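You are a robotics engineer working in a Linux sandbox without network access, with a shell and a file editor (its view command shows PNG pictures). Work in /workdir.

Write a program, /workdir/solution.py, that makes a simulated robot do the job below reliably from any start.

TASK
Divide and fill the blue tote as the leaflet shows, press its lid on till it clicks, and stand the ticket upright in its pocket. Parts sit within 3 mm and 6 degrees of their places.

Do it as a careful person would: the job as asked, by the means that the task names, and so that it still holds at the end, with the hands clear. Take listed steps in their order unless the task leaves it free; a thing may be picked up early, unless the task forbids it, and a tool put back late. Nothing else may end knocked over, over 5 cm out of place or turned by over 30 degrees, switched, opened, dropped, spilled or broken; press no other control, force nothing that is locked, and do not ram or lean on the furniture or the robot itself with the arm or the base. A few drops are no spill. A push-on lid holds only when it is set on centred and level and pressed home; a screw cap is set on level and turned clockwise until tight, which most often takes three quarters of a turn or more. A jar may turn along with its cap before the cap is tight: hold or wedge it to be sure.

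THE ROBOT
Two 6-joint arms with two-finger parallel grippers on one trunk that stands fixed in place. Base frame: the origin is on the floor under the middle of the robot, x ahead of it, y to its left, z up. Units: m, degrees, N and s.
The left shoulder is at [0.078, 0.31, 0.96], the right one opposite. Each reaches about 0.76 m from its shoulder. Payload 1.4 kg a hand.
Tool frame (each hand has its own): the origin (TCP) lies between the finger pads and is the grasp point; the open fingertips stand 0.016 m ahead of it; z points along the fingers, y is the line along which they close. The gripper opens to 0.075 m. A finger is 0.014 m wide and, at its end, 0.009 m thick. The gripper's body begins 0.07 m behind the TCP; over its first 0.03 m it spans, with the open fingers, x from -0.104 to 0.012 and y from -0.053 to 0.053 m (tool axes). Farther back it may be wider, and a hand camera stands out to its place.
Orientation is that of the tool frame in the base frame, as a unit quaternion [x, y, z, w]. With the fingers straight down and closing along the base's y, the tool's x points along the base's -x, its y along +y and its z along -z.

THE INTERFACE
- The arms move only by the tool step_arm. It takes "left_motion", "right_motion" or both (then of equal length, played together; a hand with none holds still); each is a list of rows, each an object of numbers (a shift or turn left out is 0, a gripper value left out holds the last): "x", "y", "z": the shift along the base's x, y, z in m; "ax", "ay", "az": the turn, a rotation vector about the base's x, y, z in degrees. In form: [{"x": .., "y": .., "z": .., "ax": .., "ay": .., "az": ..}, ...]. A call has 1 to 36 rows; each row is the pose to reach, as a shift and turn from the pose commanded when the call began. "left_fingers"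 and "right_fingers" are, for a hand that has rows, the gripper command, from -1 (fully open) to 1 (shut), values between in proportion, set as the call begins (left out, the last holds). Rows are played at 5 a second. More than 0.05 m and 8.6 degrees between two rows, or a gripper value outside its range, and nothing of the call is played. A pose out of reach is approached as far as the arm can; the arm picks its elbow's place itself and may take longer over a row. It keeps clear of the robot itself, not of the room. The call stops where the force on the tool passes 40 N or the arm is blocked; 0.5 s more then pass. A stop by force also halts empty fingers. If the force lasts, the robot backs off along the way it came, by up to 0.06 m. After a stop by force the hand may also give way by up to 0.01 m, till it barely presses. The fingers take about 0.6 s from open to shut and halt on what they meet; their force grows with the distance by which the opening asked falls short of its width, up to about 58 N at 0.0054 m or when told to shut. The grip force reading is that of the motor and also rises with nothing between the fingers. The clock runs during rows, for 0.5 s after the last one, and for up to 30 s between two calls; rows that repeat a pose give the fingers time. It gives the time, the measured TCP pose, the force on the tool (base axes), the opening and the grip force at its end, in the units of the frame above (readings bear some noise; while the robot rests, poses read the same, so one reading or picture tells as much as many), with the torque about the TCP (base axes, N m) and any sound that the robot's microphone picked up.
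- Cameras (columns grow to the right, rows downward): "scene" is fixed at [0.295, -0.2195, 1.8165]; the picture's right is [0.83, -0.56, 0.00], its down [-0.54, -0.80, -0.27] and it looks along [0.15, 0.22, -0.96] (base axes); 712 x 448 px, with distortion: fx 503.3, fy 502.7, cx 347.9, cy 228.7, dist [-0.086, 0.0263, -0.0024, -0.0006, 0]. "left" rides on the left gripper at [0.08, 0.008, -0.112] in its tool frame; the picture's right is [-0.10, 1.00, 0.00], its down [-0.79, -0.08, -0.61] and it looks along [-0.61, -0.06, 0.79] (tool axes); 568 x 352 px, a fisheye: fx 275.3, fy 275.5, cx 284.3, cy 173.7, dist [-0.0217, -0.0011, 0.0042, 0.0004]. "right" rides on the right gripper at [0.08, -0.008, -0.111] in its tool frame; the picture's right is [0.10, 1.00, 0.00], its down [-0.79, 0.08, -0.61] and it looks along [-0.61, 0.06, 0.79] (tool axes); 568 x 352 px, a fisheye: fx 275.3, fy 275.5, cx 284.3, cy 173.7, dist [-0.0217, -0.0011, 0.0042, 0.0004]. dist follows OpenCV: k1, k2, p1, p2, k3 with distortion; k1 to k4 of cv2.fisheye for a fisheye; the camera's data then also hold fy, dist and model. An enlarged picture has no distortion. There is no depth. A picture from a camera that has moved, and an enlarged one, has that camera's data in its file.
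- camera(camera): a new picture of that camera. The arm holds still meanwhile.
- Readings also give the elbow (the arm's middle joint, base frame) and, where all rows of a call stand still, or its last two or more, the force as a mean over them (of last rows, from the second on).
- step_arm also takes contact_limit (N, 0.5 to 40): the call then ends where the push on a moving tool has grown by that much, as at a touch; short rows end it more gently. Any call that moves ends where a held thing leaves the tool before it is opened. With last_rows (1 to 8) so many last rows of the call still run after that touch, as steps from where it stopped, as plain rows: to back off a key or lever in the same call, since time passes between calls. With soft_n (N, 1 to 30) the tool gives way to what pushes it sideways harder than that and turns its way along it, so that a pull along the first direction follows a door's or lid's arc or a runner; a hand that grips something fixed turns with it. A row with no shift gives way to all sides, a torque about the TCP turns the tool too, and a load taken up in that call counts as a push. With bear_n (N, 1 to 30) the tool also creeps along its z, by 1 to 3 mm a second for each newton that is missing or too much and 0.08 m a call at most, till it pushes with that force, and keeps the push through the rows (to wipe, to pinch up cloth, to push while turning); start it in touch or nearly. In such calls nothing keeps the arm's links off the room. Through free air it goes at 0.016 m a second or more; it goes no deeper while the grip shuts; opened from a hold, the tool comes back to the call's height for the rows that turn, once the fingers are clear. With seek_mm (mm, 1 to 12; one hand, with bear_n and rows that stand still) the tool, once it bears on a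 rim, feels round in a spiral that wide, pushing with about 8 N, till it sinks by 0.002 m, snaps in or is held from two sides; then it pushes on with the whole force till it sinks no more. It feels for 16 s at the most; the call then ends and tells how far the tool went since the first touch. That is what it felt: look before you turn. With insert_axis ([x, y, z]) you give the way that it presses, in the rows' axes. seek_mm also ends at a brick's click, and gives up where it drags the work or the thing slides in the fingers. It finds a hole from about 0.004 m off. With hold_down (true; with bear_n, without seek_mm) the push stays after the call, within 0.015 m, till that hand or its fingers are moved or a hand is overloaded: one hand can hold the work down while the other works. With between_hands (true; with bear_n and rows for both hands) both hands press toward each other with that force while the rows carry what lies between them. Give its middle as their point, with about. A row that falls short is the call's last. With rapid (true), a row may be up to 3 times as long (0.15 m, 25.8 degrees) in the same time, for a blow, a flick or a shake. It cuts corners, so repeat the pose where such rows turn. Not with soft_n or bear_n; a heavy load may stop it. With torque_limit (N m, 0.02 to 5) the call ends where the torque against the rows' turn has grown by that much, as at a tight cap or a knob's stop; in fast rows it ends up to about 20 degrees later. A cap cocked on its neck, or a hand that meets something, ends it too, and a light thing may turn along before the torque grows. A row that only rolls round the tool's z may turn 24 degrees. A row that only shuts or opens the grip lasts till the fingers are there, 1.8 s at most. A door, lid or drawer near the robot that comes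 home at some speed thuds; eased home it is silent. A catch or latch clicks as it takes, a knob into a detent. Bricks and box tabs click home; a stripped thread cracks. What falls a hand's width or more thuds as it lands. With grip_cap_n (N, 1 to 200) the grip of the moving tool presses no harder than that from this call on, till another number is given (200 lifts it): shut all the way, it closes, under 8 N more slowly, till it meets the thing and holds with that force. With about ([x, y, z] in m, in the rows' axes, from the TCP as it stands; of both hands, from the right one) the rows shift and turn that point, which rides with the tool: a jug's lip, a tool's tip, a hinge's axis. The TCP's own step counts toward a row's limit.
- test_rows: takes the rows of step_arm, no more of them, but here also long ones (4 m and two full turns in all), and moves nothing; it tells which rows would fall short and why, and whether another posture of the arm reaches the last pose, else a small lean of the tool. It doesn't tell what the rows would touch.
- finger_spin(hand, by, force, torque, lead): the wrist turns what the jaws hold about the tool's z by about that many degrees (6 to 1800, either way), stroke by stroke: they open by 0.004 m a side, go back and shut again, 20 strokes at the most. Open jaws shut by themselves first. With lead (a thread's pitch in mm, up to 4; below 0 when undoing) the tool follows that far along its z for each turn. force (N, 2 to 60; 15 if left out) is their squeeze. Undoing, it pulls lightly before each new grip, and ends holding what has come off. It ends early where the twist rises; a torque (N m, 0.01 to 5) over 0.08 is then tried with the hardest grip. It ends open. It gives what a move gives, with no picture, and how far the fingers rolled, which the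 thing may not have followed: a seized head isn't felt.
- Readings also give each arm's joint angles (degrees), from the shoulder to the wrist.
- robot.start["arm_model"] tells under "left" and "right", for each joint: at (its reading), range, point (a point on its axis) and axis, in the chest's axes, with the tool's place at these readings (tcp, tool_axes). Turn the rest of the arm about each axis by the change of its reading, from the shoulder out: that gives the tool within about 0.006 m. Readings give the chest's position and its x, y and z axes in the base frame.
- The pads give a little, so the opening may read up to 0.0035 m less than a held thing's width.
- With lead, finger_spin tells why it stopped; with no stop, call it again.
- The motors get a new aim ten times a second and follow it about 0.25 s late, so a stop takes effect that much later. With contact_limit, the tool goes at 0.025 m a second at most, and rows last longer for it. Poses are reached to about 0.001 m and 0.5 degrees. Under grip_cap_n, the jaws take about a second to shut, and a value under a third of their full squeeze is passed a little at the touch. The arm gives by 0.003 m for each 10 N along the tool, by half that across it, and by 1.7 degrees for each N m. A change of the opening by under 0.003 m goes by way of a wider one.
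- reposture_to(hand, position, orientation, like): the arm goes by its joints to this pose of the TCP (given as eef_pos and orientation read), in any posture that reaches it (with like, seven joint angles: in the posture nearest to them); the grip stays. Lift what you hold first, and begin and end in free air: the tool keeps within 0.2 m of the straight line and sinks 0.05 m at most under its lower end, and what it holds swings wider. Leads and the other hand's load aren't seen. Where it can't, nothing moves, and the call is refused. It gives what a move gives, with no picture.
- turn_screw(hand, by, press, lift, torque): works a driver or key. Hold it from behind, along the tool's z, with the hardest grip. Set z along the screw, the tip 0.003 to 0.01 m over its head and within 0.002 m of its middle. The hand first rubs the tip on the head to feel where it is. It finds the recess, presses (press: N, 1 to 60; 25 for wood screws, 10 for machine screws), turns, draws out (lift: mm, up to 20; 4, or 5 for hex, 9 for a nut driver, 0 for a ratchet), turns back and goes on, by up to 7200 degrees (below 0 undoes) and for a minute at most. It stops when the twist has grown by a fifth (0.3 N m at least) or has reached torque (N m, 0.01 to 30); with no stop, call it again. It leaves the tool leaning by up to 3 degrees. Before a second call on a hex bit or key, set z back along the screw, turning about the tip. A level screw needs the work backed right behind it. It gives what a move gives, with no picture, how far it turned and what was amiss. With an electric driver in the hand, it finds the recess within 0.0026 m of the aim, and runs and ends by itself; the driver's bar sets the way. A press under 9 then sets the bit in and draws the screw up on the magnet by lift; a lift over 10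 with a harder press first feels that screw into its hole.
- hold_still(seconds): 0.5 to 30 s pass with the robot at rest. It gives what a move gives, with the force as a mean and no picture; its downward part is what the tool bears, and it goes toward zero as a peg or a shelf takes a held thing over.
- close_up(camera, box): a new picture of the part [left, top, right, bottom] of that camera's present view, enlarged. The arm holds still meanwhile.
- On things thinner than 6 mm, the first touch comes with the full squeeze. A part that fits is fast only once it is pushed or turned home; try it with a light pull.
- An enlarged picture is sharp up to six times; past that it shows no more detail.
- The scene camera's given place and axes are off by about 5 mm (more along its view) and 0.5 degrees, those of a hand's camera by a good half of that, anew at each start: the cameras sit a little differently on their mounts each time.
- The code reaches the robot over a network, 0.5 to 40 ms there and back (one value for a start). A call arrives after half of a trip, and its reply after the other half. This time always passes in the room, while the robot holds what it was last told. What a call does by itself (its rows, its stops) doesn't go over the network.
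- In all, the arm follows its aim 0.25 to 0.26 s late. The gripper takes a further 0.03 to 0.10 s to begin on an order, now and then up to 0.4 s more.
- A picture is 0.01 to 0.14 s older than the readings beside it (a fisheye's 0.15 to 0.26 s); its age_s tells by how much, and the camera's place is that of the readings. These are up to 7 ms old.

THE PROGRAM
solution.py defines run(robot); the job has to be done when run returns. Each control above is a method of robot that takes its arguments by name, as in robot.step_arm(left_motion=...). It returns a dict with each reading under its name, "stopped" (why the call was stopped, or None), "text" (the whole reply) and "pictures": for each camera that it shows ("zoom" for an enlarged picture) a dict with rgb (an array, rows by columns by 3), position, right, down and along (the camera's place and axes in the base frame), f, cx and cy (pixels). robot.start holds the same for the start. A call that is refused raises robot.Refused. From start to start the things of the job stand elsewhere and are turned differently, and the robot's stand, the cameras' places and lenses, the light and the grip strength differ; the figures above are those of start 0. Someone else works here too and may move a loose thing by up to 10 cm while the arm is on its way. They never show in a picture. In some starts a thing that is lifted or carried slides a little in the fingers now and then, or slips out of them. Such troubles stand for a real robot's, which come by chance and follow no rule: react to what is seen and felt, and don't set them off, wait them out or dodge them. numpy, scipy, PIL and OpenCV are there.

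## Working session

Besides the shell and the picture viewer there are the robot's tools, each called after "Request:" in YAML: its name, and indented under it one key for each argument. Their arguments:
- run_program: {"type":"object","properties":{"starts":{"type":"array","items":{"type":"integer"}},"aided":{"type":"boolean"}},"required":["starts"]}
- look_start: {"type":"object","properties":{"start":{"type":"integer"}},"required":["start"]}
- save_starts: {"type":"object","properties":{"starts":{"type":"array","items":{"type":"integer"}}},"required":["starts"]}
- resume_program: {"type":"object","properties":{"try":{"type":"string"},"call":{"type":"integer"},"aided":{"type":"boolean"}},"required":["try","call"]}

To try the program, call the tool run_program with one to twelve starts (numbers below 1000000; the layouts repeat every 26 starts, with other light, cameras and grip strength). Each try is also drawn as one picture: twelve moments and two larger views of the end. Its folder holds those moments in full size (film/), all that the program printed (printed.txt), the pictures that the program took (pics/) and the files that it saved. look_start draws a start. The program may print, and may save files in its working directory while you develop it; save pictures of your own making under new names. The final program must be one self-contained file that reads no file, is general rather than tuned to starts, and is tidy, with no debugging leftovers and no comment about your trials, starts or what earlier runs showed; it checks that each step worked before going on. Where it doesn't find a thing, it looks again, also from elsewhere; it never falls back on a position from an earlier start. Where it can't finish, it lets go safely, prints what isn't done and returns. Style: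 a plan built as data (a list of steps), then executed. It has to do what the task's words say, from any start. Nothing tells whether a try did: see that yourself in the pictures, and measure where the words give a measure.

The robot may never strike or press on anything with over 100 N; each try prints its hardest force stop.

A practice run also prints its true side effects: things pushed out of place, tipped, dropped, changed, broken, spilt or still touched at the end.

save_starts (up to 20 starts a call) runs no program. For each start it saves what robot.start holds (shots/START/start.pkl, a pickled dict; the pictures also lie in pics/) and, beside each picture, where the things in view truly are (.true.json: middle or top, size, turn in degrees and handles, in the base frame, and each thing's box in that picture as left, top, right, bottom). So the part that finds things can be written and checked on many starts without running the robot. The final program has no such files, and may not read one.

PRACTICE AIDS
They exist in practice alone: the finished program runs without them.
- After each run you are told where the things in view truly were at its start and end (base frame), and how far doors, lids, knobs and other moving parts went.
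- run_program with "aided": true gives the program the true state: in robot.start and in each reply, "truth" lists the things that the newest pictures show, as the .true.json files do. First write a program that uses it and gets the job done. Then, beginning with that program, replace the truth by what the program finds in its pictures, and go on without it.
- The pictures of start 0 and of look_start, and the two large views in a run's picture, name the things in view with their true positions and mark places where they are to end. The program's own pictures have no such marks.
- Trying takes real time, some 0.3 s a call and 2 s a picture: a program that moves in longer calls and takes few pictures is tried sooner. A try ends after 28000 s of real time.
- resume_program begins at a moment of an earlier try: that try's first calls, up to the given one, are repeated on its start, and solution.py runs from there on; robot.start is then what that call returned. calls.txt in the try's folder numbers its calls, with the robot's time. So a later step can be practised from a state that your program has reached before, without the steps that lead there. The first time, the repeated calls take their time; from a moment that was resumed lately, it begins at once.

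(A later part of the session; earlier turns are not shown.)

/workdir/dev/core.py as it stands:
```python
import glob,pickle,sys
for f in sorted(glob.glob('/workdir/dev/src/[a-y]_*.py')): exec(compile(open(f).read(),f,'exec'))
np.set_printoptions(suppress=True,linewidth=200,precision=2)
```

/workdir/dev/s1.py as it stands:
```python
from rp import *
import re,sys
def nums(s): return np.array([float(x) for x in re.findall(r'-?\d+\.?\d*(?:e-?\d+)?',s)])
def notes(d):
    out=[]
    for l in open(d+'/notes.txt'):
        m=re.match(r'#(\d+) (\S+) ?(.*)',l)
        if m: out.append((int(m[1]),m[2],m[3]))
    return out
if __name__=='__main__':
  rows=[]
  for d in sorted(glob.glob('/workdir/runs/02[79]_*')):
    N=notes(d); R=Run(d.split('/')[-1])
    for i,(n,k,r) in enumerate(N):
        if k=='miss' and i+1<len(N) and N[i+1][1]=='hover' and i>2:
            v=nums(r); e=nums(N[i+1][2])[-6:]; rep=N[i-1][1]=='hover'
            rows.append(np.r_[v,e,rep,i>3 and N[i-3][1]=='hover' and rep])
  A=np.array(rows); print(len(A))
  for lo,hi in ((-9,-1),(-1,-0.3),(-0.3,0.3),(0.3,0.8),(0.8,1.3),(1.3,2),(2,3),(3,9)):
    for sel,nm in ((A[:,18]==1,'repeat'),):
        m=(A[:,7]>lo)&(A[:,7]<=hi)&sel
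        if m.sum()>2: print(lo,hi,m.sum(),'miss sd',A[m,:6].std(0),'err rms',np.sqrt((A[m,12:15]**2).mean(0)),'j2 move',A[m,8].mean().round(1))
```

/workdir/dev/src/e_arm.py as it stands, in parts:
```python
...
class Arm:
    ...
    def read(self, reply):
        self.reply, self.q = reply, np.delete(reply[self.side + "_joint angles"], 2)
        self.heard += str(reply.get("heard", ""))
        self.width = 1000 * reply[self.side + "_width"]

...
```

```bash
cd /workdir/dev; cat src/i_work*
```

```text
# ---------------------------------------------------------------- handling things

SURE = {TOTE: 0.6, CLOSED: 0.5, LID: 0.6, RACK: 0.45, LONG: 0.5, SHORT: 0.5, TICKET: 0.35, SLEEVE: 0.35, FERRULE: 0.35, SPACER: 0.35}
IN_HAND = (2, 1, 2, 1, 2, 1), (5, 2, 6, 2, 8, 2)
DRAWS = (12, 6), (20, 10), (28, 14), (36, 20)
FLOOR = 4.0
PLACES = {LONG: [shift(0, y, FLOOR) for y in (13, -24)], SHORT: [standing(x, 0, FLOOR, 90) for x in (-21.5, 21.5)],
          **{tube: [shift(x, y, FLOOR) for x in (0, -43, 43)] for tube, y in zip(TUBES, (34.5, -5.5, -40))}}


def corners(thing, margin=14):
    shape = thing.shape
    low, high = ([-shape.radius] * 2 + [0], [shape.radius] * 2 + [60]) if shape in TUBES else (shape.low.min(0), shape.high.max(0))
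    return place(thing.pose, list(itertools.product(*zip(np.subtract(low, margin), np.add(high, margin)))))


class Worker(Scene):
    """Picks things up and sets them down, looking before each touch."""
    grip = None

    def refit(self, view, thing, *spreads):
        """Update a thing from a view, trying the spreads in turn; tell whether it was seen."""
        for spread in spreads:
            match = view.fit(self.group(thing), thing.pose, spread, self.others(thing))
            if thing is self.rack and match.score > 0.35:
                match = self.refit_rack(view, match)
            if match.score > SURE[thing.shape] and match.points > 45:
                thing.put(match.pose, thing.base)
                return True
        return False

    def refit_rack(self, view, match):
        """Better a match of the rack by seeing how each plate sits and leans in its slot."""
        rack = self.rack
        for _ in range(2):
            rack.put(match.pose)
            for part in self.things:
                if part.base is rack:
                    self.refit(view, part, (1.5, 0.1, 0.02, 3, 0.02, 0.02))
            match = view.fit(self.group(rack), levelled(rack.pose, rack.position[2]), CLOSE, self.others(rack))
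        return match

    def refit_held(self, view):
        """See how the held thing sits; it can slide across the line along which the fingers close."""
        order = [1, 0, 2, 4, 3, 5] if abs(self.grip.hold.pose[0, 1]) > 0.7 else slice(None)
        return self.grip.is_firm() and self.refit(view, self.grip.thing, *np.array(IN_HAND)[:, order])

    def traces(self, views, thing, area):
        """Where the views may show a thing at rest, as (match, pose); a tube may have toppled."""
        others = [(other.shape, other.pose) for other in self.things if thing not in (other, other.base)]
        rests = [(self.group(thing), np.eye(4), MAT if thing is self.tote else RACK_FLOOR if thing is self.rack else TABLE)]
        if thing.shape in TUBES:
            rests += [([(thing.shape, thing.shape.toppled)], thing.shape.toppled, floor) for floor in (TABLE, MAT + 42)]
        for group, offset, floor in rests:
            for _, match in self.spot(views, group, floor, area, others):
                pose = match.pose if thing is self.tote else levelled(match.pose, floor) @ offset
                turned = thing in (self.tote, self.rack) and pose[:3, 0] @ thing.pose[:3, 0] < 0
                afloat = floor > RACK_FLOOR and apart(match.pose, self.tote.pose) > 85
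                if match.score > max(SURE[thing.shape], 0.45) and match.points > 90 and not turned and not afloat:
                    if clearance(place(pose, [[0, 0, thing.shape.height / 2]]), others) > 8:
                        yield match, pose

    def find(self, arm, thing):
        """Look for a thing that isn't where it was, from one side after another and at last all over the table."""
        found = []
        for side in ALL_ROUND:
            found += self.traces(self.circle(arm, thing.position, [side], 150), thing, thing.position[:2] + [[-200], [200]])
            if any(match.score > SURE[thing.shape] + 0.2 and match.points > 140 for match, _ in found):
                break
        found = found or list(self.traces(self.sweep(), thing, AREA))
        if not found:
            raise Trouble(f"the {thing.name} can't be found")
        _, pose = max(found, key=lambda trace: trace[0].merit)
        note("FOUND", thing.name, pose[:3, 3], (pose - thing.pose)[:3, 3], round(tilt_of(pose)), [(round(m.score, 2), m.points) for m, _ in found])
        if thing.shape in TUBES and tilt_of(pose) < 45 and np.abs(place(inverse(self.tote.pose), pose[:3, 3])[:2]).max() < 55:
            thing.put(self.tote.pose @ levelled(inverse(self.tote.pose) @ pose, FLOOR), self.tote)
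        else:
            thing.put(pose)

    def hover(self, arm, stand, target, heights, tolerance, width=None, rise=35):
        """Bring the tool to `target(height)`, which depends on `stand`, till the camera sees it there."""
        stage, held = 0, self.grip and self.grip.thing
        for _ in range(8):
            arm.settle(arm.within_reach(target(heights[stage])), rise, width=width if stage or held else 0)
            view = self.view(arm, np.vstack([corners(thing) for thing in (stand, held) if thing]))
            if held and not (self.refit_held(view) or stage and self.grip.is_firm()):
                raise Trouble(f"the {held.name} isn't seen in the fingers")
            if not self.refit(view, stand, NEAR):
                self.find(arm, stand)
                raise Trouble(f"the {stand.name} wasn't where it had been")
            point = held.local if held else shift(z=16)
            wanted, reached = arm.within_reach(target(heights[stage])) @ point, arm.pose @ point
            error, off = untwist(inverse(wanted) @ reached), apart(wanted, reached)
            note("hover", stand.name, error)
            if stage and off < tolerance and np.abs(error[3:]).max() < 1.5 * tolerance:
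                break
            stage = int(off < 15)
        if not stage or off > 2 * tolerance + 1 or arm.margin(target(0)) < -4:
            raise Trouble(f"the hand doesn't come to rest over the {stand.name}")

    def fetch(self, grip):
        """Line the fingers up over a thing and grip it."""
        arm, thing, hold = grip.arm, grip.thing, grip.hold

        def gripped():
            """The thing's pose once the fingers have shut: they set a leaning divider straight."""
            racked = thing.base is self.rack and thing.shape is not TICKET
            return self.rack.pose @ levelled(thing.local, 0) if racked else thing.pose

        thing.put(thing.pose @ grip.start, thing.base)
        self.call(arm)
        self.hover(arm, thing.base or thing, lambda z: shift(z=z) @ gripped() @ hold.pose, (60, 28), 2.0, hold.opening)
        arm.move(gripped() @ hold.pose, step=10, rest=2)
        note("down", untwist(inverse(arm.target) @ arm.pose))
        arm.grip(0, hold.force)
        note("width", arm.width)
        if not grip.is_firm():
            arm.grip(hold.opening)
            arm.lift(70)
            raise Trouble(f"the fingers missed the {thing.name}")
        thing.put(gripped(), arm)
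        thing.local[1, 3] = 0 if thing is not self.tote else thing.local[1, 3]
        self.grip = grip

    def release(self, gap, base=None):
        arm, thing = self.grip.arm, self.grip.thing
        self.grip = None
        thing.put(thing.pose, base)
        arm.grip(min(arm.width + gap, OPEN))
        arm.lift(70)

    def easiest(self, shape, goal):
        """The best grip on any thing of a shape that isn't in its place yet; one that is in the tote comes first."""
        loose = [thing for thing in self.things if thing.shape is shape and not thing.in_place]
        if not loose:
            self.note_tubes(self.sweep())
            raise Trouble(f"a {shape.name} is missing")
        loose = [thing for thing in loose if thing.base is self.tote] or loose
        return min((best_grip(self.arms, thing, self.tote.pose @ goal, self.others(thing)) for thing in loose),
                   key=lambda grip: (grip.cost, grip.thing.position[0]))

    def take(self, shape, goal):
        """Pick up the handiest thing of a shape, unless one is held; return the arm, the thing and its goal."""
        if not self.grip:
            grip = self.easiest(shape, goal)
            if grip.cost == np.inf and shape in TUBES + (LID,):
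                self.relay(grip.thing, self.tote.pose @ goal, self.others(grip.thing))
                grip = self.easiest(shape, goal)
            if grip.cost == np.inf:
                raise Trouble(f"the {shape.name} is out of reach")
            note("TAKE", shape.name, grip.arm.side, round(180 - tilt_of(grip.hold.pose)), round(grip.cost, 1))
            racked = grip.thing.base is self.rack
            self.fetch(grip)
            if racked:
                self.draw_rack()
            grip.arm.lift(85)
        return self.grip.arm, self.grip.thing, goal @ self.grip.end

    def draw_rack(self):
        """Draw the rack a little nearer by the gripped divider, if those behind it are hard to reach."""
        arm, rack = self.grip.arm, self.rack
        parts = [part for part in self.things if part.base is rack and part.shape is SHORT]
        others = [(other.shape, other.pose) for other in self.things if other.base is None and other is not rack]

        def cost(pose):
            if clearance(place(pose, RACK.top_edge()[0]), others) < 3:
                return np.inf
            return max(best_grip([arm], Thing(SHORT, pose @ levelled(part.local, 0)), self.tote.pose @ goal,
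                                 others + [(RACK, pose)] + [(LONG, self.tote.pose @ goal) for goal in PLACES[LONG]], RESERVE).cost
                       for part in parts for goal in PLACES[SHORT])

        places = [levelled(pose, rack.position[2]) for pose in [rack.pose] + [
            self.rack_home @ shift(y=-way) @ turn("z", sense * angle) for way, angle in DRAWS for sense in (-1, 1)]]
        choice = parts and int(np.argmin(np.maximum([cost(pose) for pose in places], 6)))
        if choice:
            note("DRAW", choice, np.array([cost(pose) for pose in places]))
            in_hand = inverse(arm.pose) @ rack.pose
            arm.drag(places[choice] @ inverse(places[0]) @ arm.pose)
            note("DRAW", untwist(inverse(places[choice]) @ arm.pose @ in_hand))
            rack.put(levelled(arm.pose @ in_hand, rack.position[2]))

    def free_spots(self, thing):
        """Places among the other things where a thing can stand on the table, the nearest first."""
        about = np.array([other.position for other in self.things if other.base is None] + [self.tote_home[:3, 3] + [90, -250, 0]])
        spots = [standing(x, y, TABLE, bearing(thing.pose[:, 0])) for x in np.arange(self.tote_home[0, 3], about[:, 0].max(), 20)
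                 for y in np.arange(about[:, 1].min(), about[:, 1].max(), 20)]
        rim = thing.shape.top_edge()[0] * [1, 1, 0.2]
        for spot in sorted(spots, key=lambda spot: apart(spot, thing.pose))[:400]:
            if clearance(place(spot, rim), self.others(thing)) > 25 and (thing is self.lid or apart(spot, self.tote_home) > 160):
                yield spot

    def relay(self, thing, goal, later):
        """Set a thing that no grip takes to its goal on the nearest free spot from which one easily does, among the `later` bodies."""
        others, ways = self.others(thing), []
        for spot in self.free_spots(thing):
            grip = best_grip(self.arms, thing, spot, others)
            if grip.cost < np.inf:
                onward = best_grip(self.arms, Thing(thing.shape, spot), goal, later, 2 * RESERVE)
                ways.append((onward.cost + grip.cost / 10, grip, spot))
                if onward.cost < 5.5 or len(ways) > 40:
                    break
        cost, grip, spot = min(ways, key=lambda way: way[0], default=(np.inf, None, None))
        if cost == np.inf:
            raise Trouble(f"the {thing.name} is out of reach")
        note("RELAY", thing.name, thing.position, spot[:3, 3], grip.arm.side, round(180 - tilt_of(grip.hold.pose)))
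        self.fetch(grip)
        grip.arm.lift(85)
        self.set_down(spot @ grip.end)

    def set_down(self, spot):
        """Stand the held thing on the table."""
        arm, thing = self.grip.arm, self.grip.thing
        arm.settle(shift(z=40) @ spot @ inverse(thing.local), 45)
        self.refit_held(self.view(arm, corners(thing)))
        arm.settle(shift(z=20) @ spot @ inverse(thing.local), 30)
        arm.move(shift(z=-3) @ spot @ inverse(thing.local), step=7, rest=2)
        self.release(18)
        thing.put(levelled(thing.pose, TABLE))

    def offset(self, thing, goal):
        return untwist(inverse(self.tote.pose @ goal) @ thing.pose)

    def line_up(self, goal, heights, tolerance=1.0, rise=35):
        arm, thing = self.grip.arm, self.grip.thing
        self.hover(arm, self.tote, lambda z: self.tote.pose @ shift(z=z) @ goal @ inverse(thing.local), heights, tolerance, rise=rise)

    def guide(self, poses, swing=0.0):
        """Lead the held thing through poses in the tote's frame, the first joint pulling `swing` degrees aside."""
        arm, thing = self.grip.arm, self.grip.thing
        poses = [self.tote.pose @ pose @ inverse(thing.local) for pose in poses]
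        arm.target = poses[-1]
        arm.play([arm.joints(pose) + [swing, 0, 0, 0, 0, 0] for pose in poses + poses[-1:] * 2])

    def lower(self, goal, path):
        """Lower the held thing along (x, y, z) steps from its goal; tell the height that it got to."""
        arm, thing = self.grip.arm, self.grip.thing
        self.guide([goal @ shift(*step) for step in path])
        note("lower", path[-1][2], self.offset(thing, goal), arm.reply[arm.side + "_ft_force"])
        return self.offset(thing, goal)[2]

    def sink(self, goal):
        """Lower a tube in short steps, each steered against the stray of the last; tell whether it got down."""
        steer = np.zeros(3)
        for z in 44, 39, 33, 27, 17, 8, 2, -1.5, -2, -3, -4:
            wanted = np.array([0.8 if z > 30 else 1.4, 0, z])
            height = self.lower(goal, [wanted + steer])
            if z < 0 and height < 1 or z < 20 and height > 33:
                break
            steer = np.clip(steer + [0.7, 0.4, 0.4] * (wanted - self.offset(self.grip.thing, goal)[:3]), [-4, -3, -9], [4, 3, 4])
        return height < 6

    def slide_in(self, mouth, bias, heights, rise=35):
        """A plate comes down a little to one end of its slot and slides along till that end drops in too."""
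        outward = (inverse(self.tote.pose @ mouth) @ turn("z", self.grip.arm.radial(self.tote.position)))[:2, :2]
        along, inward = np.array([np.sign(outward[0] @ [1, -1]), 0]), np.array([0, -outward[1, 0]])
        slide = (-1.2, 0, 5), (-1.2, 0.5, 0.5), (0.3, 1, -0.5), (1.8, 1, -1.5), (1.8, 0.5, -5), (0.6, 0, -8)
        self.line_up(mouth @ shift(*(bias - 1.2) * along), heights, rise=rise)
        return self.lower(mouth, [(*(bias + x) * along + y * inward, z) for x, y, z in slide])

    def recover(self):
        """Rise clear after a trouble, and look for a thing that has left the fingers."""
        for arm in self.arms:
            if arm.pose[2, 3] < 860:
                if 0.7 < arm.width < 8 and not self.grip:
                    arm.grip(arm.width + 12)
                arm.lift(865 - arm.pose[2, 3])
        if self.grip:
            self.grip.arm.grip(0, self.grip.hold.force)
            if not self.grip.is_firm():
                arm, thing, self.grip = self.grip.arm, self.grip.thing, None
                note("DROP", thing.name, thing.position, place(inverse(self.tote.pose), thing.position))
                thing.put(levelled(thing.pose, TABLE))
                self.find(arm, thing)

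    def withdraw(self):
        """Set down whatever is still held, and take both hands away."""
        if self.grip:
            arm, thing = self.grip.arm, self.grip.thing
            spots = (spot @ way for spot in self.free_spots(thing) for way in symmetries(thing.shape))
            self.set_down(next((spot for spot in spots if arm.margin(shift(z=40) @ spot @ inverse(thing.local)) > 0),
                               self.tote.pose @ shift(z=44)))
        for arm in self.arms:
            self.park(arm)
```

```bash
cd /workdir/dev; cat src/j_job* src/k_run* devtail.py xa.py; cat rp.py; cat cases.py; cat x15.py
```

```text
# ---------------------------------------------------------------- the steps of the job

BIASES = 0, -0.6, 0.6, -1.2, 1.2, 0
RIB_TOP = 41.0
LID_PLACE = shift(z=38)
TICKET_PLACE = shift(0, -64, FLOOR)


def cornered(end, x, z, lean=8):
    """The ticket at its pocket, with the lower corner at that end down at `x` and `z`."""
    return standing(end * x, -66.5, z, -1.3 * end) @ turn("x", lean) @ turn("y", 4.5 * end) @ shift(-32 * end)


class Packer(Worker):
    """Each step does its part of the job and checks it, or raises Trouble."""

    def faced(self):
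        """The tote on its spot, turned so that the left hand can put in all that the rack holds."""
        arm, home = self.left, self.tote_home[:3, 3]

        def cost(pose):
            goals = {SHORT: standing(0, 0, FLOOR, 90), TICKET: cornered(self.far_end(pose), 28, 40)}
            return abs(wrap(bearing(pose[:, 0]) - bearing(self.tote.pose[:, 0]))) / 180 + sum(
                min(best_grip([arm], Thing(shape, part.pose), pose @ goals[shape], [(CLOSED, pose)] * (shape is TICKET)).cost, 9)
                for part in self.things if (shape := part.shape) in goals)

        return min((standing(*home, arm.radial(home) + yaw) for yaw in (-15, 165)), key=cost)

    def ready_lid(self):
        """Bring the lid nearer now if the filled tote would stand in the hand's way."""
        tote = self.faced()
        later = [(FILLED, tote)] + [(shape, pose) for shape, pose in self.others(self.lid) if shape not in TUBES + (TOTE,)]
        if best_grip(self.arms, self.lid, tote @ LID_PLACE, later, 1.5 * RESERVE).cost == np.inf:
            self.relay(self.lid, tote @ LID_PLACE, later)

    def face_tote(self):
        goal = self.faced()
        note("YAW", bearing(self.tote.pose[:, 0]), bearing(goal[:, 0]))
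        for _ in range(5):
            angle = wrap(bearing(goal[:, 0]) - bearing(self.tote.pose[:, 0]))
            if abs(angle) < 12 and apart(self.tote.pose, goal) < 25:
                return
            self.turn_tote(self.left, angle)
        raise Trouble("the tote doesn't turn")

    def turn_tote(self, arm, angle):
        """Take the tote by its wall to where it was first seen, and turn it as far towards the angle as the wrist goes."""
        tote = self.tote

        def sweep(hold):
            poses = [standing(*self.tote_home[:2, 3], tote.position[2], bearing(tote.pose[:, 0]) + part) @ hold.pose
                     for part in np.linspace(0, angle, int(abs(angle) / 6) + 2)]
            return list(itertools.takewhile(lambda pose: min(arm.margin(pose), arm.margin(shift(z=25) @ pose)) > 3, poses))

        hold = max(holds(TOTE), key=lambda hold: len(sweep(hold)) - effort(arm, tote.pose @ hold.pose, hold.opening, self.others(tote)))
        self.fetch(Grip(0, arm, tote, hold, np.eye(4), np.eye(4)))
        poses = sweep(hold)
        arm.lift(20)
        arm.move(shift(z=24) @ poses[0], step=15)
        arm.play([arm.joints(shift(z=24) @ pose) for pose in poses])
        arm.move(shift(z=-3) @ poses[-1], step=9, rest=2)
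        self.release(14)
        if not self.refit(self.view(arm, corners(tote)), tote, ROUGH):
            self.find(arm, tote)

    def inspect(self, arm, thing, goal, spread):
        """Look at a thing that was put into the tote; return its offset from its goal."""
        view = self.view(arm, corners(self.tote))
        thing.put(self.tote.pose @ goal, self.tote)
        seen = self.refit(view, self.tote, NEAR), self.refit(view, thing, spread)
        note("PLACED", thing.name, seen, place(inverse(self.tote.pose), thing.position), self.offset(thing, goal))
        return self.offset(thing, goal)

    def slot_divider(self, shape, goal):
        arm, thing, goal = self.take(shape, goal)
        for bias in BIASES:
            if self.slide_in(goal @ shift(z=RIB_TOP - FLOOR), bias, (24, 11)) < -1.5:
                height = self.lower(goal, [(0, 0, z) for z in (23, 17, 11, 5, -1, -3)])
                if height < 9:
                    break
            arm.lift(54 - self.offset(thing, goal)[2])
        else:
            raise Trouble(f"the {thing.name} doesn't go into its slots")
        if height > 1:
            self.lower(goal, [(0, 0, -4 - height)])
        self.release(8, self.tote)
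        self.inspect(arm, thing, goal, (0.7, 0.7, 4, 2, 3, 0.5))
        thing.put(self.tote.pose @ goal, self.tote)
        thing.in_place = True

    def stand_tube(self, shape, goal):
        arm, thing, goal = self.take(shape, goal)
        for _ in range(4):
            self.line_up(goal @ shift(0.5), (76, 50), 1.2)
            if self.sink(goal):
                break
            arm.lift(62 - self.offset(thing, goal)[2])
        else:
            raise Trouble(f"the {thing.name} doesn't go into its cell")
        self.release(9, self.tote)
        along, across = goal[:2, :2] @ (self.inspect(arm, thing, goal, (3, 3, 0.5, 0.3, 0.3, 0.01))[:2] + [0.5, 0])
        off = np.hypot(along, min(abs(across), 2))
        thing.tries += 1
        if shape is not SLEEVE and off > 2.2 + 0.2 * thing.tries:
            raise Trouble(f"the {thing.name} stands {off:.1f} mm off its place")
        thing.put(self.tote.pose @ goal, self.tote)
        thing.in_place = True

    def clicked(self):
        return any("snap" in arm.heard for arm in self.arms)

    def close_tote(self):
        if not self.clicked():
            self.press_lid(self.set_lid())
        if not self.clicked():
            raise Trouble("the lid didn't click")
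        self.tote.shape = CLOSED
        self.things = [thing for thing in self.things if thing.base is not self.tote and thing is not self.lid]

    def set_lid(self):
        arm, lid, goal = self.take(LID, LID_PLACE)
        for _ in range(5):
            self.line_up(goal, (43, 15))
            if self.lower(goal, [(0, 0, z) for z in (10, 7, 4, 1, -3)]) < 3.5:
                self.release(20)
                return arm
            arm.lift(25)
        raise Trouble("the lid doesn't go over the rim")

    def press_lid(self, arm):
        """Press ever harder on the middle of the handle, with the fingers shut, till the lid snaps."""
        def handle(z=0):
            return shift(*place(self.lid.pose, [0, 0, 54 + z])) @ tip_at(0, 0, 0, arm.radial(self.lid.position), 10)

        self.hover(arm, self.lid, handle, (40, 15), 1.5, width=0)
        arm.move(handle(), step=5, rest=2)
        for depth in range(30, 140, 12):
            clicked = self.clicked()
            arm.play([arm.pressing(handle(), depth)] * 3)
            note("press", depth, (arm.pose - handle())[:3, 3], arm.reply[arm.side + "_ft_force"])
            if clicked or arm.reply[arm.side + "_ft_force"][2] > 30:
                break
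        arm.play([arm.joints(handle())] * 2)
        arm.lift(60)

    def far_end(self, tote):
        """1 if the pocket's +x end is the one farther from the left shoulder, else -1."""
        return np.sign(np.cos(np.radians(bearing(tote[:, 0]) - self.left.radial(tote[:, 3]))))

    def pocket_ticket(self):
        """The ticket is held by its edges and leans outward, so that the fingers pass the lid.

        One corner goes in through the pocket's open front and follows its back to the end, till the other drops in.
        """
        end = self.far_end(self.tote.pose)
        arm, ticket, _ = self.take(TICKET, cornered(end, 28, 20))

        def bottom():
            return place(inverse(self.tote.pose) @ ticket.pose, [[32, 0, 0], [-32, 0, 0]])

        def aim(x, z, steeper=0):
            lean = np.degrees(np.arctan((6 - ticket.local[0, 3]) / 29)) + spare
            return cornered(end, x, z, np.clip(lean, 6, 12) - steeper) @ self.grip.end

        def lead(start, goal, swing):
            self.guide([aim(*point) for point in np.linspace(start, goal, 4)[1:]], -end * arm.sign * swing)
            note("go", goal, bottom().ravel(), untwist(inverse(self.tote.pose) @ ticket.pose @ inverse(self.grip.end))[3:], arm.reply[arm.side + "_ft_force"])

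        for spare in 2, 4, 0.5, 3:
            self.hover(arm, self.tote, lambda z: self.tote.pose @ aim(22, 30 + z) @ inverse(ticket.local), (50, 0), 1.5, rise=55)
            note("go", untwist(ticket.local))
            lead((22, 30), (22, 17), 0)
            lead((22, 17), (22, 17), 1.7)
            for x in range(38, 54, 3):
                lead((x - 6, 15), (x, 15), 1.5)
                if bottom()[:, 2].max() < 20.5:
                    break
            lead((35, 15, 0), (34, 8, 1.5), 1.0)
            seen = self.refit(self.view(arm, corners(self.tote)), self.tote, NEAR)
            note("go", seen, bottom().ravel())
            if bottom()[:, 2].max() < 18.5 and bottom()[:, 1].mean() > -66:
                break
            arm.lift(30)
        else:
            raise Trouble("the ticket doesn't go into the pocket")
        self.release(20, self.tote)
        ticket.in_place = True

    def check_ticket(self):
        """Look from above and in front of the pocket whether the ticket stands in it."""
        ticket = next(thing for thing in self.things if thing.shape is TICKET)
        for out in 70, 110, 40:
            for view in self.circle(self.left, place(self.tote.pose, [0, -64 - out, 20]), [(0, 5, 280)], 130):
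                ticket.put(self.tote.pose @ TICKET_PLACE, self.tote)
                seen = self.refit(view, self.tote, NEAR) and self.refit(view, ticket, (1, 1.5, 4, 5, 2, 1))
                offset = self.offset(ticket, TICKET_PLACE)
                note("PLACED", "ticket", seen, offset)
                if seen and offset[2] < 5.5 and np.abs(offset[3:]).max() < 6:
                    return
        raise Trouble("the ticket isn't seen upright in its pocket")


# ---------------------------------------------------------------- the plan and its execution

TRIES = 7
PLAN = [
    ("find the things on the table", Packer.survey),
    ("have the lid within reach", Packer.ready_lid),
    ("turn the tote towards the left hand", Packer.face_tote),
    *[(f"slot in a {shape.name}", Packer.slot_divider, shape, goal) for shape in (LONG, SHORT) for goal in PLACES[shape]],
    *[(f"stand a {shape.name} in its cell", Packer.stand_tube, shape, goal) for shape in TUBES for goal in PLACES[shape]],
    ("press the lid on till it clicks", Packer.close_tote),
    ("stand the ticket in its pocket", Packer.pocket_ticket),
    ("see that the ticket stands upright", Packer.check_ticket),
]


def attempt(robot, packer, words, action, *arguments):
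    """Do a step, again after each trouble; tell whether it worked."""
    for count in range(TRIES):
        try:
            if count:
                packer.recover()
            action(packer, *arguments)
            return True
        except (Trouble, robot.Refused) as trouble:
            note("trouble", trouble)
            print(f"Trouble while trying to {words}: {trouble}")
    return False


def run(robot):
    packer = Packer(robot)
    done = len(list(itertools.takewhile(lambda step: attempt(robot, packer, *step), PLAN)))
    clear = attempt(robot, packer, "take the hands away", Packer.withdraw)
    undone = [step[0] for step in PLAN[done:]] + ["take the hands away"] * (not clear)
    print("Not done: " + "; ".join(undone) if undone else "The tote is filled and shut, and the ticket stands in its pocket.")


# ---------------------------------------------------------------- development only
import pickle, time, traceback
np.set_printoptions(suppress=True, linewidth=200, precision=1)
SHAPES = {s.name: s for s in (TOTE, CLOSED, LID, RACK, LONG, SHORT, TICKET) + TUBES}
class Proxy:
    def __init__(self, robot): self.robot, self.start, self.Refused, self.n, self.last, self.calls = robot, robot.start, robot.Refused, 0, robot.start, []
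    def __getattr__(self, name):
        def call(**k):
            r = getattr(self.robot, name)(**k); self.n += 1
            if name != 'close_up':
                self.last = r; self.calls.append((self.n, {a: b for a, b in r.items() if a not in ('pictures', 'truth')}))
                tail = r['text'].split('\n')[0]
                if 'commanded pose now' in r['text'] and not r['stopped'] or r.get('heard') and 'snap' not in str(r['heard']):
                    print('  #%d' % self.n, r['stopped'], [l[:150] for l in r['text'].split('\n') if any(w in l for w in ('click', 'thud', 'heard', 'sound', 'short'))])
            else: self.truth = r.get('truth')
            return r
        return call
FITS = []
NOTES = open('notes.txt', 'w')
def note(*a):
    print('#%d' % PROXY.n, *a, file=NOTES, flush=True)
    if a[0] in LOUD: print('#%d' % PROXY.n, *a)
LOUD = ('LID', 'PRESS', 'TROUBLE')
_init, _fit = View.__init__, View.fit
def init(self, picture, arm, hands):
    _init(self, picture, arm, hands); self.n = PROXY.n; self.truth = PROXY.truth
    self.rec = dict(n=self.n, side=arm.side, q=arm.q, f=self.focal, c=self.centre, hands=[(h.width, h.pose) for h in hands], truth=self.truth, offset=arm.offset, mount=arm.mount)
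def fit(self, group, guess, spread, others=()):
    m = _fit(self, group, guess, spread, others)
    FITS.append(dict(view=self.rec, offset=self.arm.offset, mount=self.arm.mount, group=[(s.name, p) for s, p in group], guess=guess, spread=spread, others=[(s.name, p) for s, p in others], pose=m.pose, score=m.score, points=m.points, info=m.information, last=self.n == PROXY.n))
    return m
View.__init__, View.fit = init, fit
def save(w, extra=None):
    ix = lambda b: None if b is None else b.side if isinstance(b, Arm) else w.things.index(b)
    pickle.dump(dict(arms=[{k: v for k, v in a.__dict__.items() if k not in ('robot', 'reply', 'lens')} for a in w.arms], lens=[{k: v for k, v in a.lens.items() if k != 'rgb'} for a in w.arms],
                     things=[(t.name, t.local, ix(t.base)) for t in w.things], extra=extra, n=PROXY.n), open('state%03d.pkl' % PROXY.n, 'wb'))
def restore(cls, robot, path):
    d = pickle.load(open(path, 'rb')); w = cls.__new__(cls); w.arms = []
    for a, lens in zip(d['arms'], d['lens']):
        arm = Arm.__new__(Arm); arm.__dict__.update(a); arm.robot, arm.lens, arm.reply = robot, lens, robot.start; w.arms.append(arm)
    w.left, w.right = w.arms; w.things = []
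    for n, local, _ in d['things']: t = Thing(SHAPES[n], local); w.things.append(t)
    for t, (_, _, b) in zip(w.things, d['things']): t.base = None if b is None else getattr(w, b) if isinstance(b, str) else w.things[b]
    w.tote, w.lid, w.rack = [[t for t in w.things if t.shape is s][0] for s in (TOTE, LID, RACK)]; PROXY.n = d['n']
    return w, d['extra']
job = run
def run(robot):
    global PROXY
    PROXY = Proxy(robot); t0 = time.time()
    try: main(PROXY)
    except Exception: traceback.print_exc(limit=-3, file=__import__('sys').stdout)
    finally: pickle.dump((FITS, PROXY.calls), open('log.pkl', 'wb')); print('calls', PROXY.n, 'time', PROXY.last['time'])
LOUD=('FOUND','RELAY','DROP','FEW','DRAW')
def main(robot): job(robot)
from dv import *
SH={s.name:s for s in (TOTE,CLOSED,LID,RACK,LONG,SHORT,TICKET)+TUBES}
NM={'tote':'blue tote','lid':'tote lid','long divider':'long divider','short divider':'short divider','ticket':'batch ticket','red sleeve':'anodised grip sleeve','chrome ferrule':'grooved chrome ferrule','black tube':'blacked spacer tube'}
class H:
    def __init__(s,w,p): s.width,s.pose=w,p
class Run:
    def __init__(s,name):
        s.dir=sorted(glob.glob('/workdir/runs/%s*'%name))[-1]; s.fits,c=pickle.load(open(s.dir+'/log.pkl','rb')); s.calls=dict(c)
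        first=min(s.calls); zs=[n for n in range(first-3,max(max(s.calls),s.fits[-1]['view']['n'])+9) if n not in s.calls and (n>first or any(f['view']['n']==n for f in s.fits))]; s.files=dict(zip(zs,sorted(glob.glob(s.dir+'/pics/*zoom.png'),key=lambda p:int(p.split('/')[-1].split('_')[0]))))
        for f in s.fits: f['n']=f['view']['n']; f['G']=[(SH[n],p) for n,p in f['group']]; f['O']=[(SH[n],p) for n,p in f['others']]; f['name']=f['group'][0][0] if len(f['group'])==1 else 'rack'
    def view(s,f):
        r=f['view']; a=RecArm(r['side'],f['mount']); a.offset=f['offset']; a.q=r['q']
        raw=cv2.imread(s.files[r['n']])[...,::-1]
        off,a.offset,a.mount=a.offset,r['offset'],r['mount']
        v=View(dict(rgb=raw,f=r['f'],cx=r['c'][0],cy=r['c'][1]),a,[H(*h) for h in r['hands']]); v.raw=raw; a.offset,a.mount=off,f['mount']; return v
    def at(s,n): return [f for f in s.fits if f['n']==n]
    def pic(s,n,k=1,last=9):
        F=s.at(n)[-last:]; v=s.view(F[0]); im=overlay(v,[],k)
        for j,f in enumerate(F):
            for u in v.contour(f['G'],f['pose'],f['O'])[0]: cv2.circle(im,tuple(np.round(((u+.5)*k-.5)*8).astype(int)),6,[(0,255,0),(0,255,255),(0,0,255)][j%3],-1,cv2.LINE_AA,3)
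        return im
    def table(s,a=0,b=9999):
        for f in s.fits:
            if a<=f['n']<=b and f['last']: print(f['n'],f['view']['side'][0],f['name'],'%.2f'%f['score'],f['points'],np.round(untwist(inverse(f['guess'])@f['pose']),1))
    def truth(s,n,name): return [(np.round(np.array(t['centre'])*1e3).astype(int).tolist(),t['yaw']) for t in s.at(n)[0]['view']['truth'] or [] if t['name']==NM[name]]
    def show(s,ns,cols=3,size=None,k=1): mont([s.pic(n,k) if s.at(n) else cv2.imread(s.files[n]) for n in ns],cols,size,labels=ns)
from s1 import *
def cases():
    out=[]
    for d in sorted(glob.glob('/workdir/runs/031_*')):
        R=None
        for n,k,r in notes(d):
            if k=='CASE':
                R=R or Run(d.split('/')[-1]); ns=[int(x) for x in nums(r)]; out.append((R,r.split('[')[0].strip(),ns))
    return out
if __name__=='__main__':
    C=cases(); ims=[]; L=[]
    for i,(R,name,ns) in enumerate(C):
        im=cv2.imread(R.files[ns[-1] if len(ns)<3 else ns[1]]); h,w=im.shape[:2]; ims.append(cv2.resize(im[:int(h*.8)],None,fx=300/w,fy=300/w,interpolation=cv2.INTER_AREA)[:230]); L.append('%d %s'%(i,name))
    mont(ims,7,labels=L)
LOUD=('FOUND','RELAY','DROP','FEW','DRAW','CASE')
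def main(robot):
    rng=np.random.default_rng(int(abs(robot.start['left_eef_pos'][0])*1e4)); kind=KINDS[min(KINDS,key=lambda k:abs(k-tote_x(robot)))]
    w=Packer(robot)
    def do(*steps):
        for st in steps: assert attempt(robot,w,*st)
    def drop(shape,goal,where,height=0):
        try:
            arm,t,goal=w.take(shape,goal)
            if where=='tote': arm.settle(w.tote.pose@shift(*rng.normal(0,4,2),height)@goal@twist([0,0,0,*rng.normal(0,2,3)])@inverse(t.local))
            if where=='mid':
                end=w.tote.pose@shift(z=110)@goal@inverse(t.local); q=arm.q+(arm.joints(end)-arm.q)*height; arm.play(arm.rows_to(arm.q,q),None); arm.target=arm.pose
            arm.play([arm.q+[2,0,0,0,0,0]*np.array(where=='mid')]*2,arm.width+5)
        except Trouble as e:
            print(e)
            if not w.grip: return
            arm,t=w.grip.arm,w.grip.thing
        w.grip=None; t.put(levelled(t.pose,TABLE)); arm.target=arm.pose
        V=w.circle(arm,t.position,ALL_ROUND,150)
        for v in V: v.fit(alone(shape),t.pose,CLOSE,w.others(t))
        note('CASE',t.name,where,[v.n for v in V]); w.things.remove(t)
    do(*PLAN[:3]); P=PLACES
    if kind==1:
        drop(LONG,P[LONG][0],'mid',.45); drop(LONG,P[LONG][1],'tote',55); drop(SHORT,P[SHORT][0],'lift')
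        drop(SPACER,P[SPACER][0],'mid',.6); drop(FERRULE,P[FERRULE][0],'mid',.3)
    if kind==2:
        do(*PLAN[3:5]); drop(SHORT,P[SHORT][0],'mid',.4); drop(SHORT,P[SHORT][1],'tote',55); drop(SPACER,P[SPACER][0],'mid',.7); drop(FERRULE,P[FERRULE][0],'mid',.7); drop(TICKET,cornered(1,28,20),'lift')
    if kind==3:
        do(*PLAN[3:8]); drop(SLEEVE,P[SLEEVE][1],'tote',70); drop(FERRULE,P[FERRULE][0],'tote',70); drop(SPACER,P[SPACER][2],'tote',70); drop(FERRULE,P[FERRULE][2],'tote',70); drop(LID,LID_PLACE,'tote',40)
    if kind==4:
        drop(LONG,P[LONG][0],'lift'); drop(SPACER,P[SPACER][0],'mid',.5); drop(FERRULE,P[FERRULE][0],'mid',.5); drop(SLEEVE,P[SLEEVE][0],'mid',.8); drop(LID,LID_PLACE,'mid',.4)
def tote_x(robot): return [t for t in robot.start['truth'] if t['name']=='blue tote'][0]['centre'][1]*1e3
KINDS={189:1,63:2,152:3,140:4,71:1,177:2,146:3,-13:4}
```

```bash
cd /workdir/runs; for d in 031_*; do echo $d $(ls $d/pics | grep -c zoom.png) $(ls $d/pics | wc -l); done; ls 031_start1/pics | head -20; ls 031_start1; head -30 031_start1/calls.txt | cut -c1-150; grep -h CASE 031_*/notes.txt
```

```text
031_start1 46 98
031_start11 77 160
031_start13 75 156
031_start2 57 120
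031_start4 80 166
031_start5 44 94
031_start6 45 96
031_start8 59 124
000_left.json
000_left.png
000_right.json
000_right.png
000_scene.json
000_scene.png
004_zoom.json
004_zoom.png
005_zoom.json
005_zoom.png
007_zoom.json
007_zoom.png
008_zoom.json
008_zoom.png
012_zoom.json
012_zoom.png
013_zoom.json
013_zoom.png
016_zoom.json
016_zoom.png
calls.txt
film
film.png
log.pkl
notes.txt
pics
printed.txt
solution.py
1 1.6 s step_arm
2 5.4 s step_arm
3 5.4 s close_up
4 5.9 s close_up
5 9.9 s step_arm
6 10.0 s close_up
7 10.3 s close_up
8 12.7 s step_arm
9 16.9 s step_arm
10 16.9 s close_up
11 17.1 s close_up
12 20.6 s step_arm
13 20.7 s close_up
14 20.8 s close_up
15 30.7 s step_arm
16 30.7 s close_up
17 35.1 s step_arm
18 35.2 s close_up
19 39.4 s step_arm
20 39.5 s close_up
21 44.1 s step_arm
22 46.2 s step_arm
23 46.3 s close_up
24 50.9 s step_arm
25 52.0 s step_arm
26 56.2 s step_arm
27 56.3 s close_up
28 60.6 s step_arm
29 60.6 s close_up
30 65.4 s step_arm
#64 CASE long divider mid [59, 61, 64]
#84 CASE long divider tote [79, 81, 84]
#102 CASE short divider lift [97, 99, 102]
#119 CASE black tube mid [114, 116, 119]
#137 CASE chrome ferrule mid [132, 134, 137]
#174 CASE red sleeve tote [169, 171, 174]
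#191 CASE chrome ferrule tote [186, 188, 191]
#208 CASE black tube tote [203, 205, 208]
#230 CASE chrome ferrule tote [225, 227, 230]
#247 CASE lid tote [242, 244, 247]
#103 CASE short divider mid [98, 100, 103]
#121 CASE short divider tote [116, 118, 121]
#140 CASE black tube mid [135, 137, 140]
#157 CASE chrome ferrule mid [152, 154, 157]
#173 CASE ticket lift [168, 170, 173]
#179 CASE red sleeve tote [174, 176, 179]
#196 CASE chrome ferrule tote [191, 193, 196]
#213 CASE black tube tote [208, 210, 213]
#231 CASE chrome ferrule tote [226, 228, 231]
#251 CASE lid tote [246, 248, 251]
#65 CASE long divider lift [60, 62, 65]
#82 CASE black tube mid [77, 79, 82]
#98 CASE chrome ferrule mid [93, 95, 98]
#115 CASE red sleeve mid [110, 112, 115]
#133 CASE lid mid [128, 130, 133]
#63 CASE long divider mid [58, 60, 63]
#81 CASE long divider tote [76, 78, 81]
#98 CASE short divider lift [93, 95, 98]
#113 CASE black tube mid [108, 110, 113]
#132 CASE chrome ferrule mid [127, 129, 132]
#109 CASE short divider mid [104, 106, 109]
#129 CASE short divider tote [124, 126, 129]
#146 CASE black tube mid [141, 143, 146]
#162 CASE chrome ferrule mid [157, 159, 162]
#173 CASE ticket lift [173]
```

```bash
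cd /workdir/dev; cat dv.py s1.py mont.py ed.py; cat /workdir/runs/031_start1/printed.txt | cut -c1-200 | head -40
```

```text
from core import *
from mont import mont
from lay import layout
MOUNT={'left':twist([79.9,7.7,-111.5,-28.43,-31.34,91.76]),'right':twist([80.2,-7.9,-111.5,-30.58,-27.72,81.10])}
def q6(r,h): q=r[h+'_joint angles']; return np.array([q[0],q[1],q[3],q[4],q[5],q[6]])
class FakeArm:
    def __init__(s,r,h): s.sign=1 if h=='left' else -1; s.q=q6(r,h); s.width=r[h+'_width']*1e3; s.mount=MOUNT[h]; s.offset=np.zeros(6)
    def eye_at(s,q): return forward(s.sign,q+s.offset)@s.mount
    @property
    def pose(s): return forward(s.sign,s.q+s.offset)
def oldviews(run):
    log=pickle.load(open(f'/workdir/runs/{run}/log.pkl','rb')); V={}
    for i,(n,k,r) in enumerate(log):
        if 'left_eef_pos' in r: last=r
        if n=='close_up' and k['camera']!='scene':
            a=FakeArm(last,k['camera']); V[i]=View(r['pictures']['zoom'],a,[a]); V[i].raw=r['pictures']['zoom']['rgb']; V[i].truth=r.get('truth')
    names=sorted(int(f.split('/')[-1][:3]) for f in glob.glob(f'/workdir/runs/{run}/pics/*zoom.png'))
    return dict(zip(names,V.values()))
def overlay(v,items,k=1,mask=True,others=()):
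    im=np.ascontiguousarray(getattr(v,'raw',v.rgb).astype(np.uint8)[...,::-1])
    if mask: im[cv2.morphologyEx(v.free,cv2.MORPH_GRADIENT,np.ones((2,2),np.uint8))>0]=(255,0,255)
    im=cv2.resize(im,None,fx=k,fy=k,interpolation=cv2.INTER_CUBIC)
    for j,(g,T) in enumerate(items):
        for u in v.contour(g,T,others)[0]: cv2.circle(im,tuple(np.round(((u+.5)*k-.5)*8).astype(int)),6,[(0,255,0),(0,255,255),(0,0,255)][j%3],-1,cv2.LINE_AA,3)
    return im
def one(s): return [(s,np.eye(4))]
def tpose(t):
    T=standing(t['centre'][0]*1e3,t['centre'][1]*1e3,t['foot_top_z'][0]*1e3,t['yaw'])
    return T@shift(y=5.5) if t['name']=='blue tote' else T
def show(T): return np.r_[T[:3,3],untwist(turn('z',-bearing(T[:,0]))@T)[3:5],bearing(T[:,0])]
def ortho(v,T,axis,val,ra,rb,s=8,gamma=0.7,grid=5):
    import v0
    return v0.ortho(dict(rgb=v.raw,f=v.focal,cx=v.centre[0],cy=v.centre[1]),(lambda M:(M.__setitem__((slice(0,3),3),M[:3,3]/1e3),M)[1])(inverse(v.eye)@T),axis,val,ra,rb,s,gamma,grid)
class RecArm:
    def __init__(s,side,mount): s.side=side; s.sign=1 if side=='left' else -1; s.mount=s.nominal_mount=mount; s.offset=np.zeros(6)
    def eye_at(s,q): return forward(s.sign,q+s.offset)@s.mount
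    @property
    def pose(s): return forward(s.sign,s.q+s.offset)
def recviews(run):
    log=pickle.load(open(f'/workdir/runs/{run}/log.pkl','rb')); A={}; V=[]
    for r in log:
        a=A.setdefault(r['side'],RecArm(r['side'],r['mount'])); a.q=r['q']; a.width=r['width']; p=dict(r['pic']); p['rgb']=cv2.imdecode(p['rgb'],1)
        v=View(p,a,[a]); v.raw=p['rgb']; v.tag=r['tag']; v.rec=r; V.append(v)
    return A,V
from rp import *
import re,sys
def nums(s): return np.array([float(x) for x in re.findall(r'-?\d+\.?\d*(?:e-?\d+)?',s)])
def notes(d):
    out=[]
    for l in open(d+'/notes.txt'):
        m=re.match(r'#(\d+) (\S+) ?(.*)',l)
        if m: out.append((int(m[1]),m[2],m[3]))
    return out
if __name__=='__main__':
  rows=[]
  for d in sorted(glob.glob('/workdir/runs/02[79]_*')):
    N=notes(d); R=Run(d.split('/')[-1])
    for i,(n,k,r) in enumerate(N):
        if k=='miss' and i+1<len(N) and N[i+1][1]=='hover' and i>2:
            v=nums(r); e=nums(N[i+1][2])[-6:]; rep=N[i-1][1]=='hover'
            rows.append(np.r_[v,e,rep,i>3 and N[i-3][1]=='hover' and rep])
  A=np.array(rows); print(len(A))
  for lo,hi in ((-9,-1),(-1,-0.3),(-0.3,0.3),(0.3,0.8),(0.8,1.3),(1.3,2),(2,3),(3,9)):
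    for sel,nm in ((A[:,18]==1,'repeat'),):
        m=(A[:,7]>lo)&(A[:,7]<=hi)&sel
        if m.sum()>2: print(lo,hi,m.sum(),'miss sd',A[m,:6].std(0),'err rms',np.sqrt((A[m,12:15]**2).mean(0)),'j2 move',A[m,8].mean().round(1))
import sys,cv2,numpy as np
def mont(ims,cols=3,size=None,out='/tmp/m.png',labels=None):
    h=max(i.shape[0] for i in ims); w=max(i.shape[1] for i in ims)
    o=[]
    for k,i in enumerate(ims):
        c=np.zeros((h,w,3),np.uint8); c[:i.shape[0],:i.shape[1]]=i
        if size: c=cv2.resize(c,None,fx=size/w,fy=size/w,interpolation=cv2.INTER_AREA if size<w else cv2.INTER_CUBIC)
        if labels: cv2.putText(c,str(labels[k]),(4,16),0,0.55,(0,255,255),1)
        o.append(c)
    while len(o)%cols: o.append(o[0]*0)
    cv2.imwrite(out,np.vstack([np.hstack(o[i:i+cols]) for i in range(0,len(o),cols)]))
if __name__=='__main__':
    f=sys.argv[3:]
    mont([cv2.imread(x) for x in f],int(sys.argv[1]),int(sys.argv[2]) or None,labels=[x.split('/')[-1] for x in f])
def sub(f,a,b):
    p='/workdir/dev/src/'+f; s=open(p).read(); assert s.count(a)==1,(f,a[:60],s.count(a)); open(p,'w').write(s.replace(a,b))
#64 CASE long divider mid [59, 61, 64]
#84 CASE long divider tote [79, 81, 84]
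#102 CASE short divider lift [97, 99, 102]
#119 CASE black tube mid [114, 116, 119]
#137 CASE chrome ferrule mid [132, 134, 137]
calls 137 time 311.6
```

```bash
cd /workdir/dev; python3 - <<'E'
s=open('rp.py').read()
a=s.index("        first=min(s.calls)"); b=s.index("s.files=dict")
s=s[:a]+"        zs=[int(l.split()[0]) for l in open(s.dir+'/calls.txt') if l.split()[-1]=='close_up']; "+s[b:]
s=s.replace("s.dir=sorted(glob.glob('/workdir/runs/%s*'%name))[-1]","s.dir=(glob.glob('/workdir/runs/%s'%name) or sorted(glob.glob('/workdir/runs/%s*'%name)))[-1]")
open('rp.py','w').write(s)
E
python3 cases.py && echo ok; cat /workdir/runs/031_start13/printed.txt | cut -c1-200 | head
```

```text
ok
Trouble while trying to turn the tote towards the left hand: the hand doesn't come to rest over the tote
Trouble while trying to turn the tote towards the left hand: the hand doesn't come to rest over the tote
Trouble while trying to turn the tote towards the left hand: the hand doesn't come to rest over the tote
Trouble while trying to turn the tote towards the left hand: the hand doesn't come to rest over the tote
Trouble while trying to turn the tote towards the left hand: the hand doesn't come to rest over the tote
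Trouble while trying to turn the tote towards the left hand: the hand doesn't come to rest over the tote
Trouble while trying to turn the tote towards the left hand: the hand doesn't come to rest over the tote
Traceback (most recent call last):
  File "solution.py", line 1520, in run
    try: main(PROXY)
```

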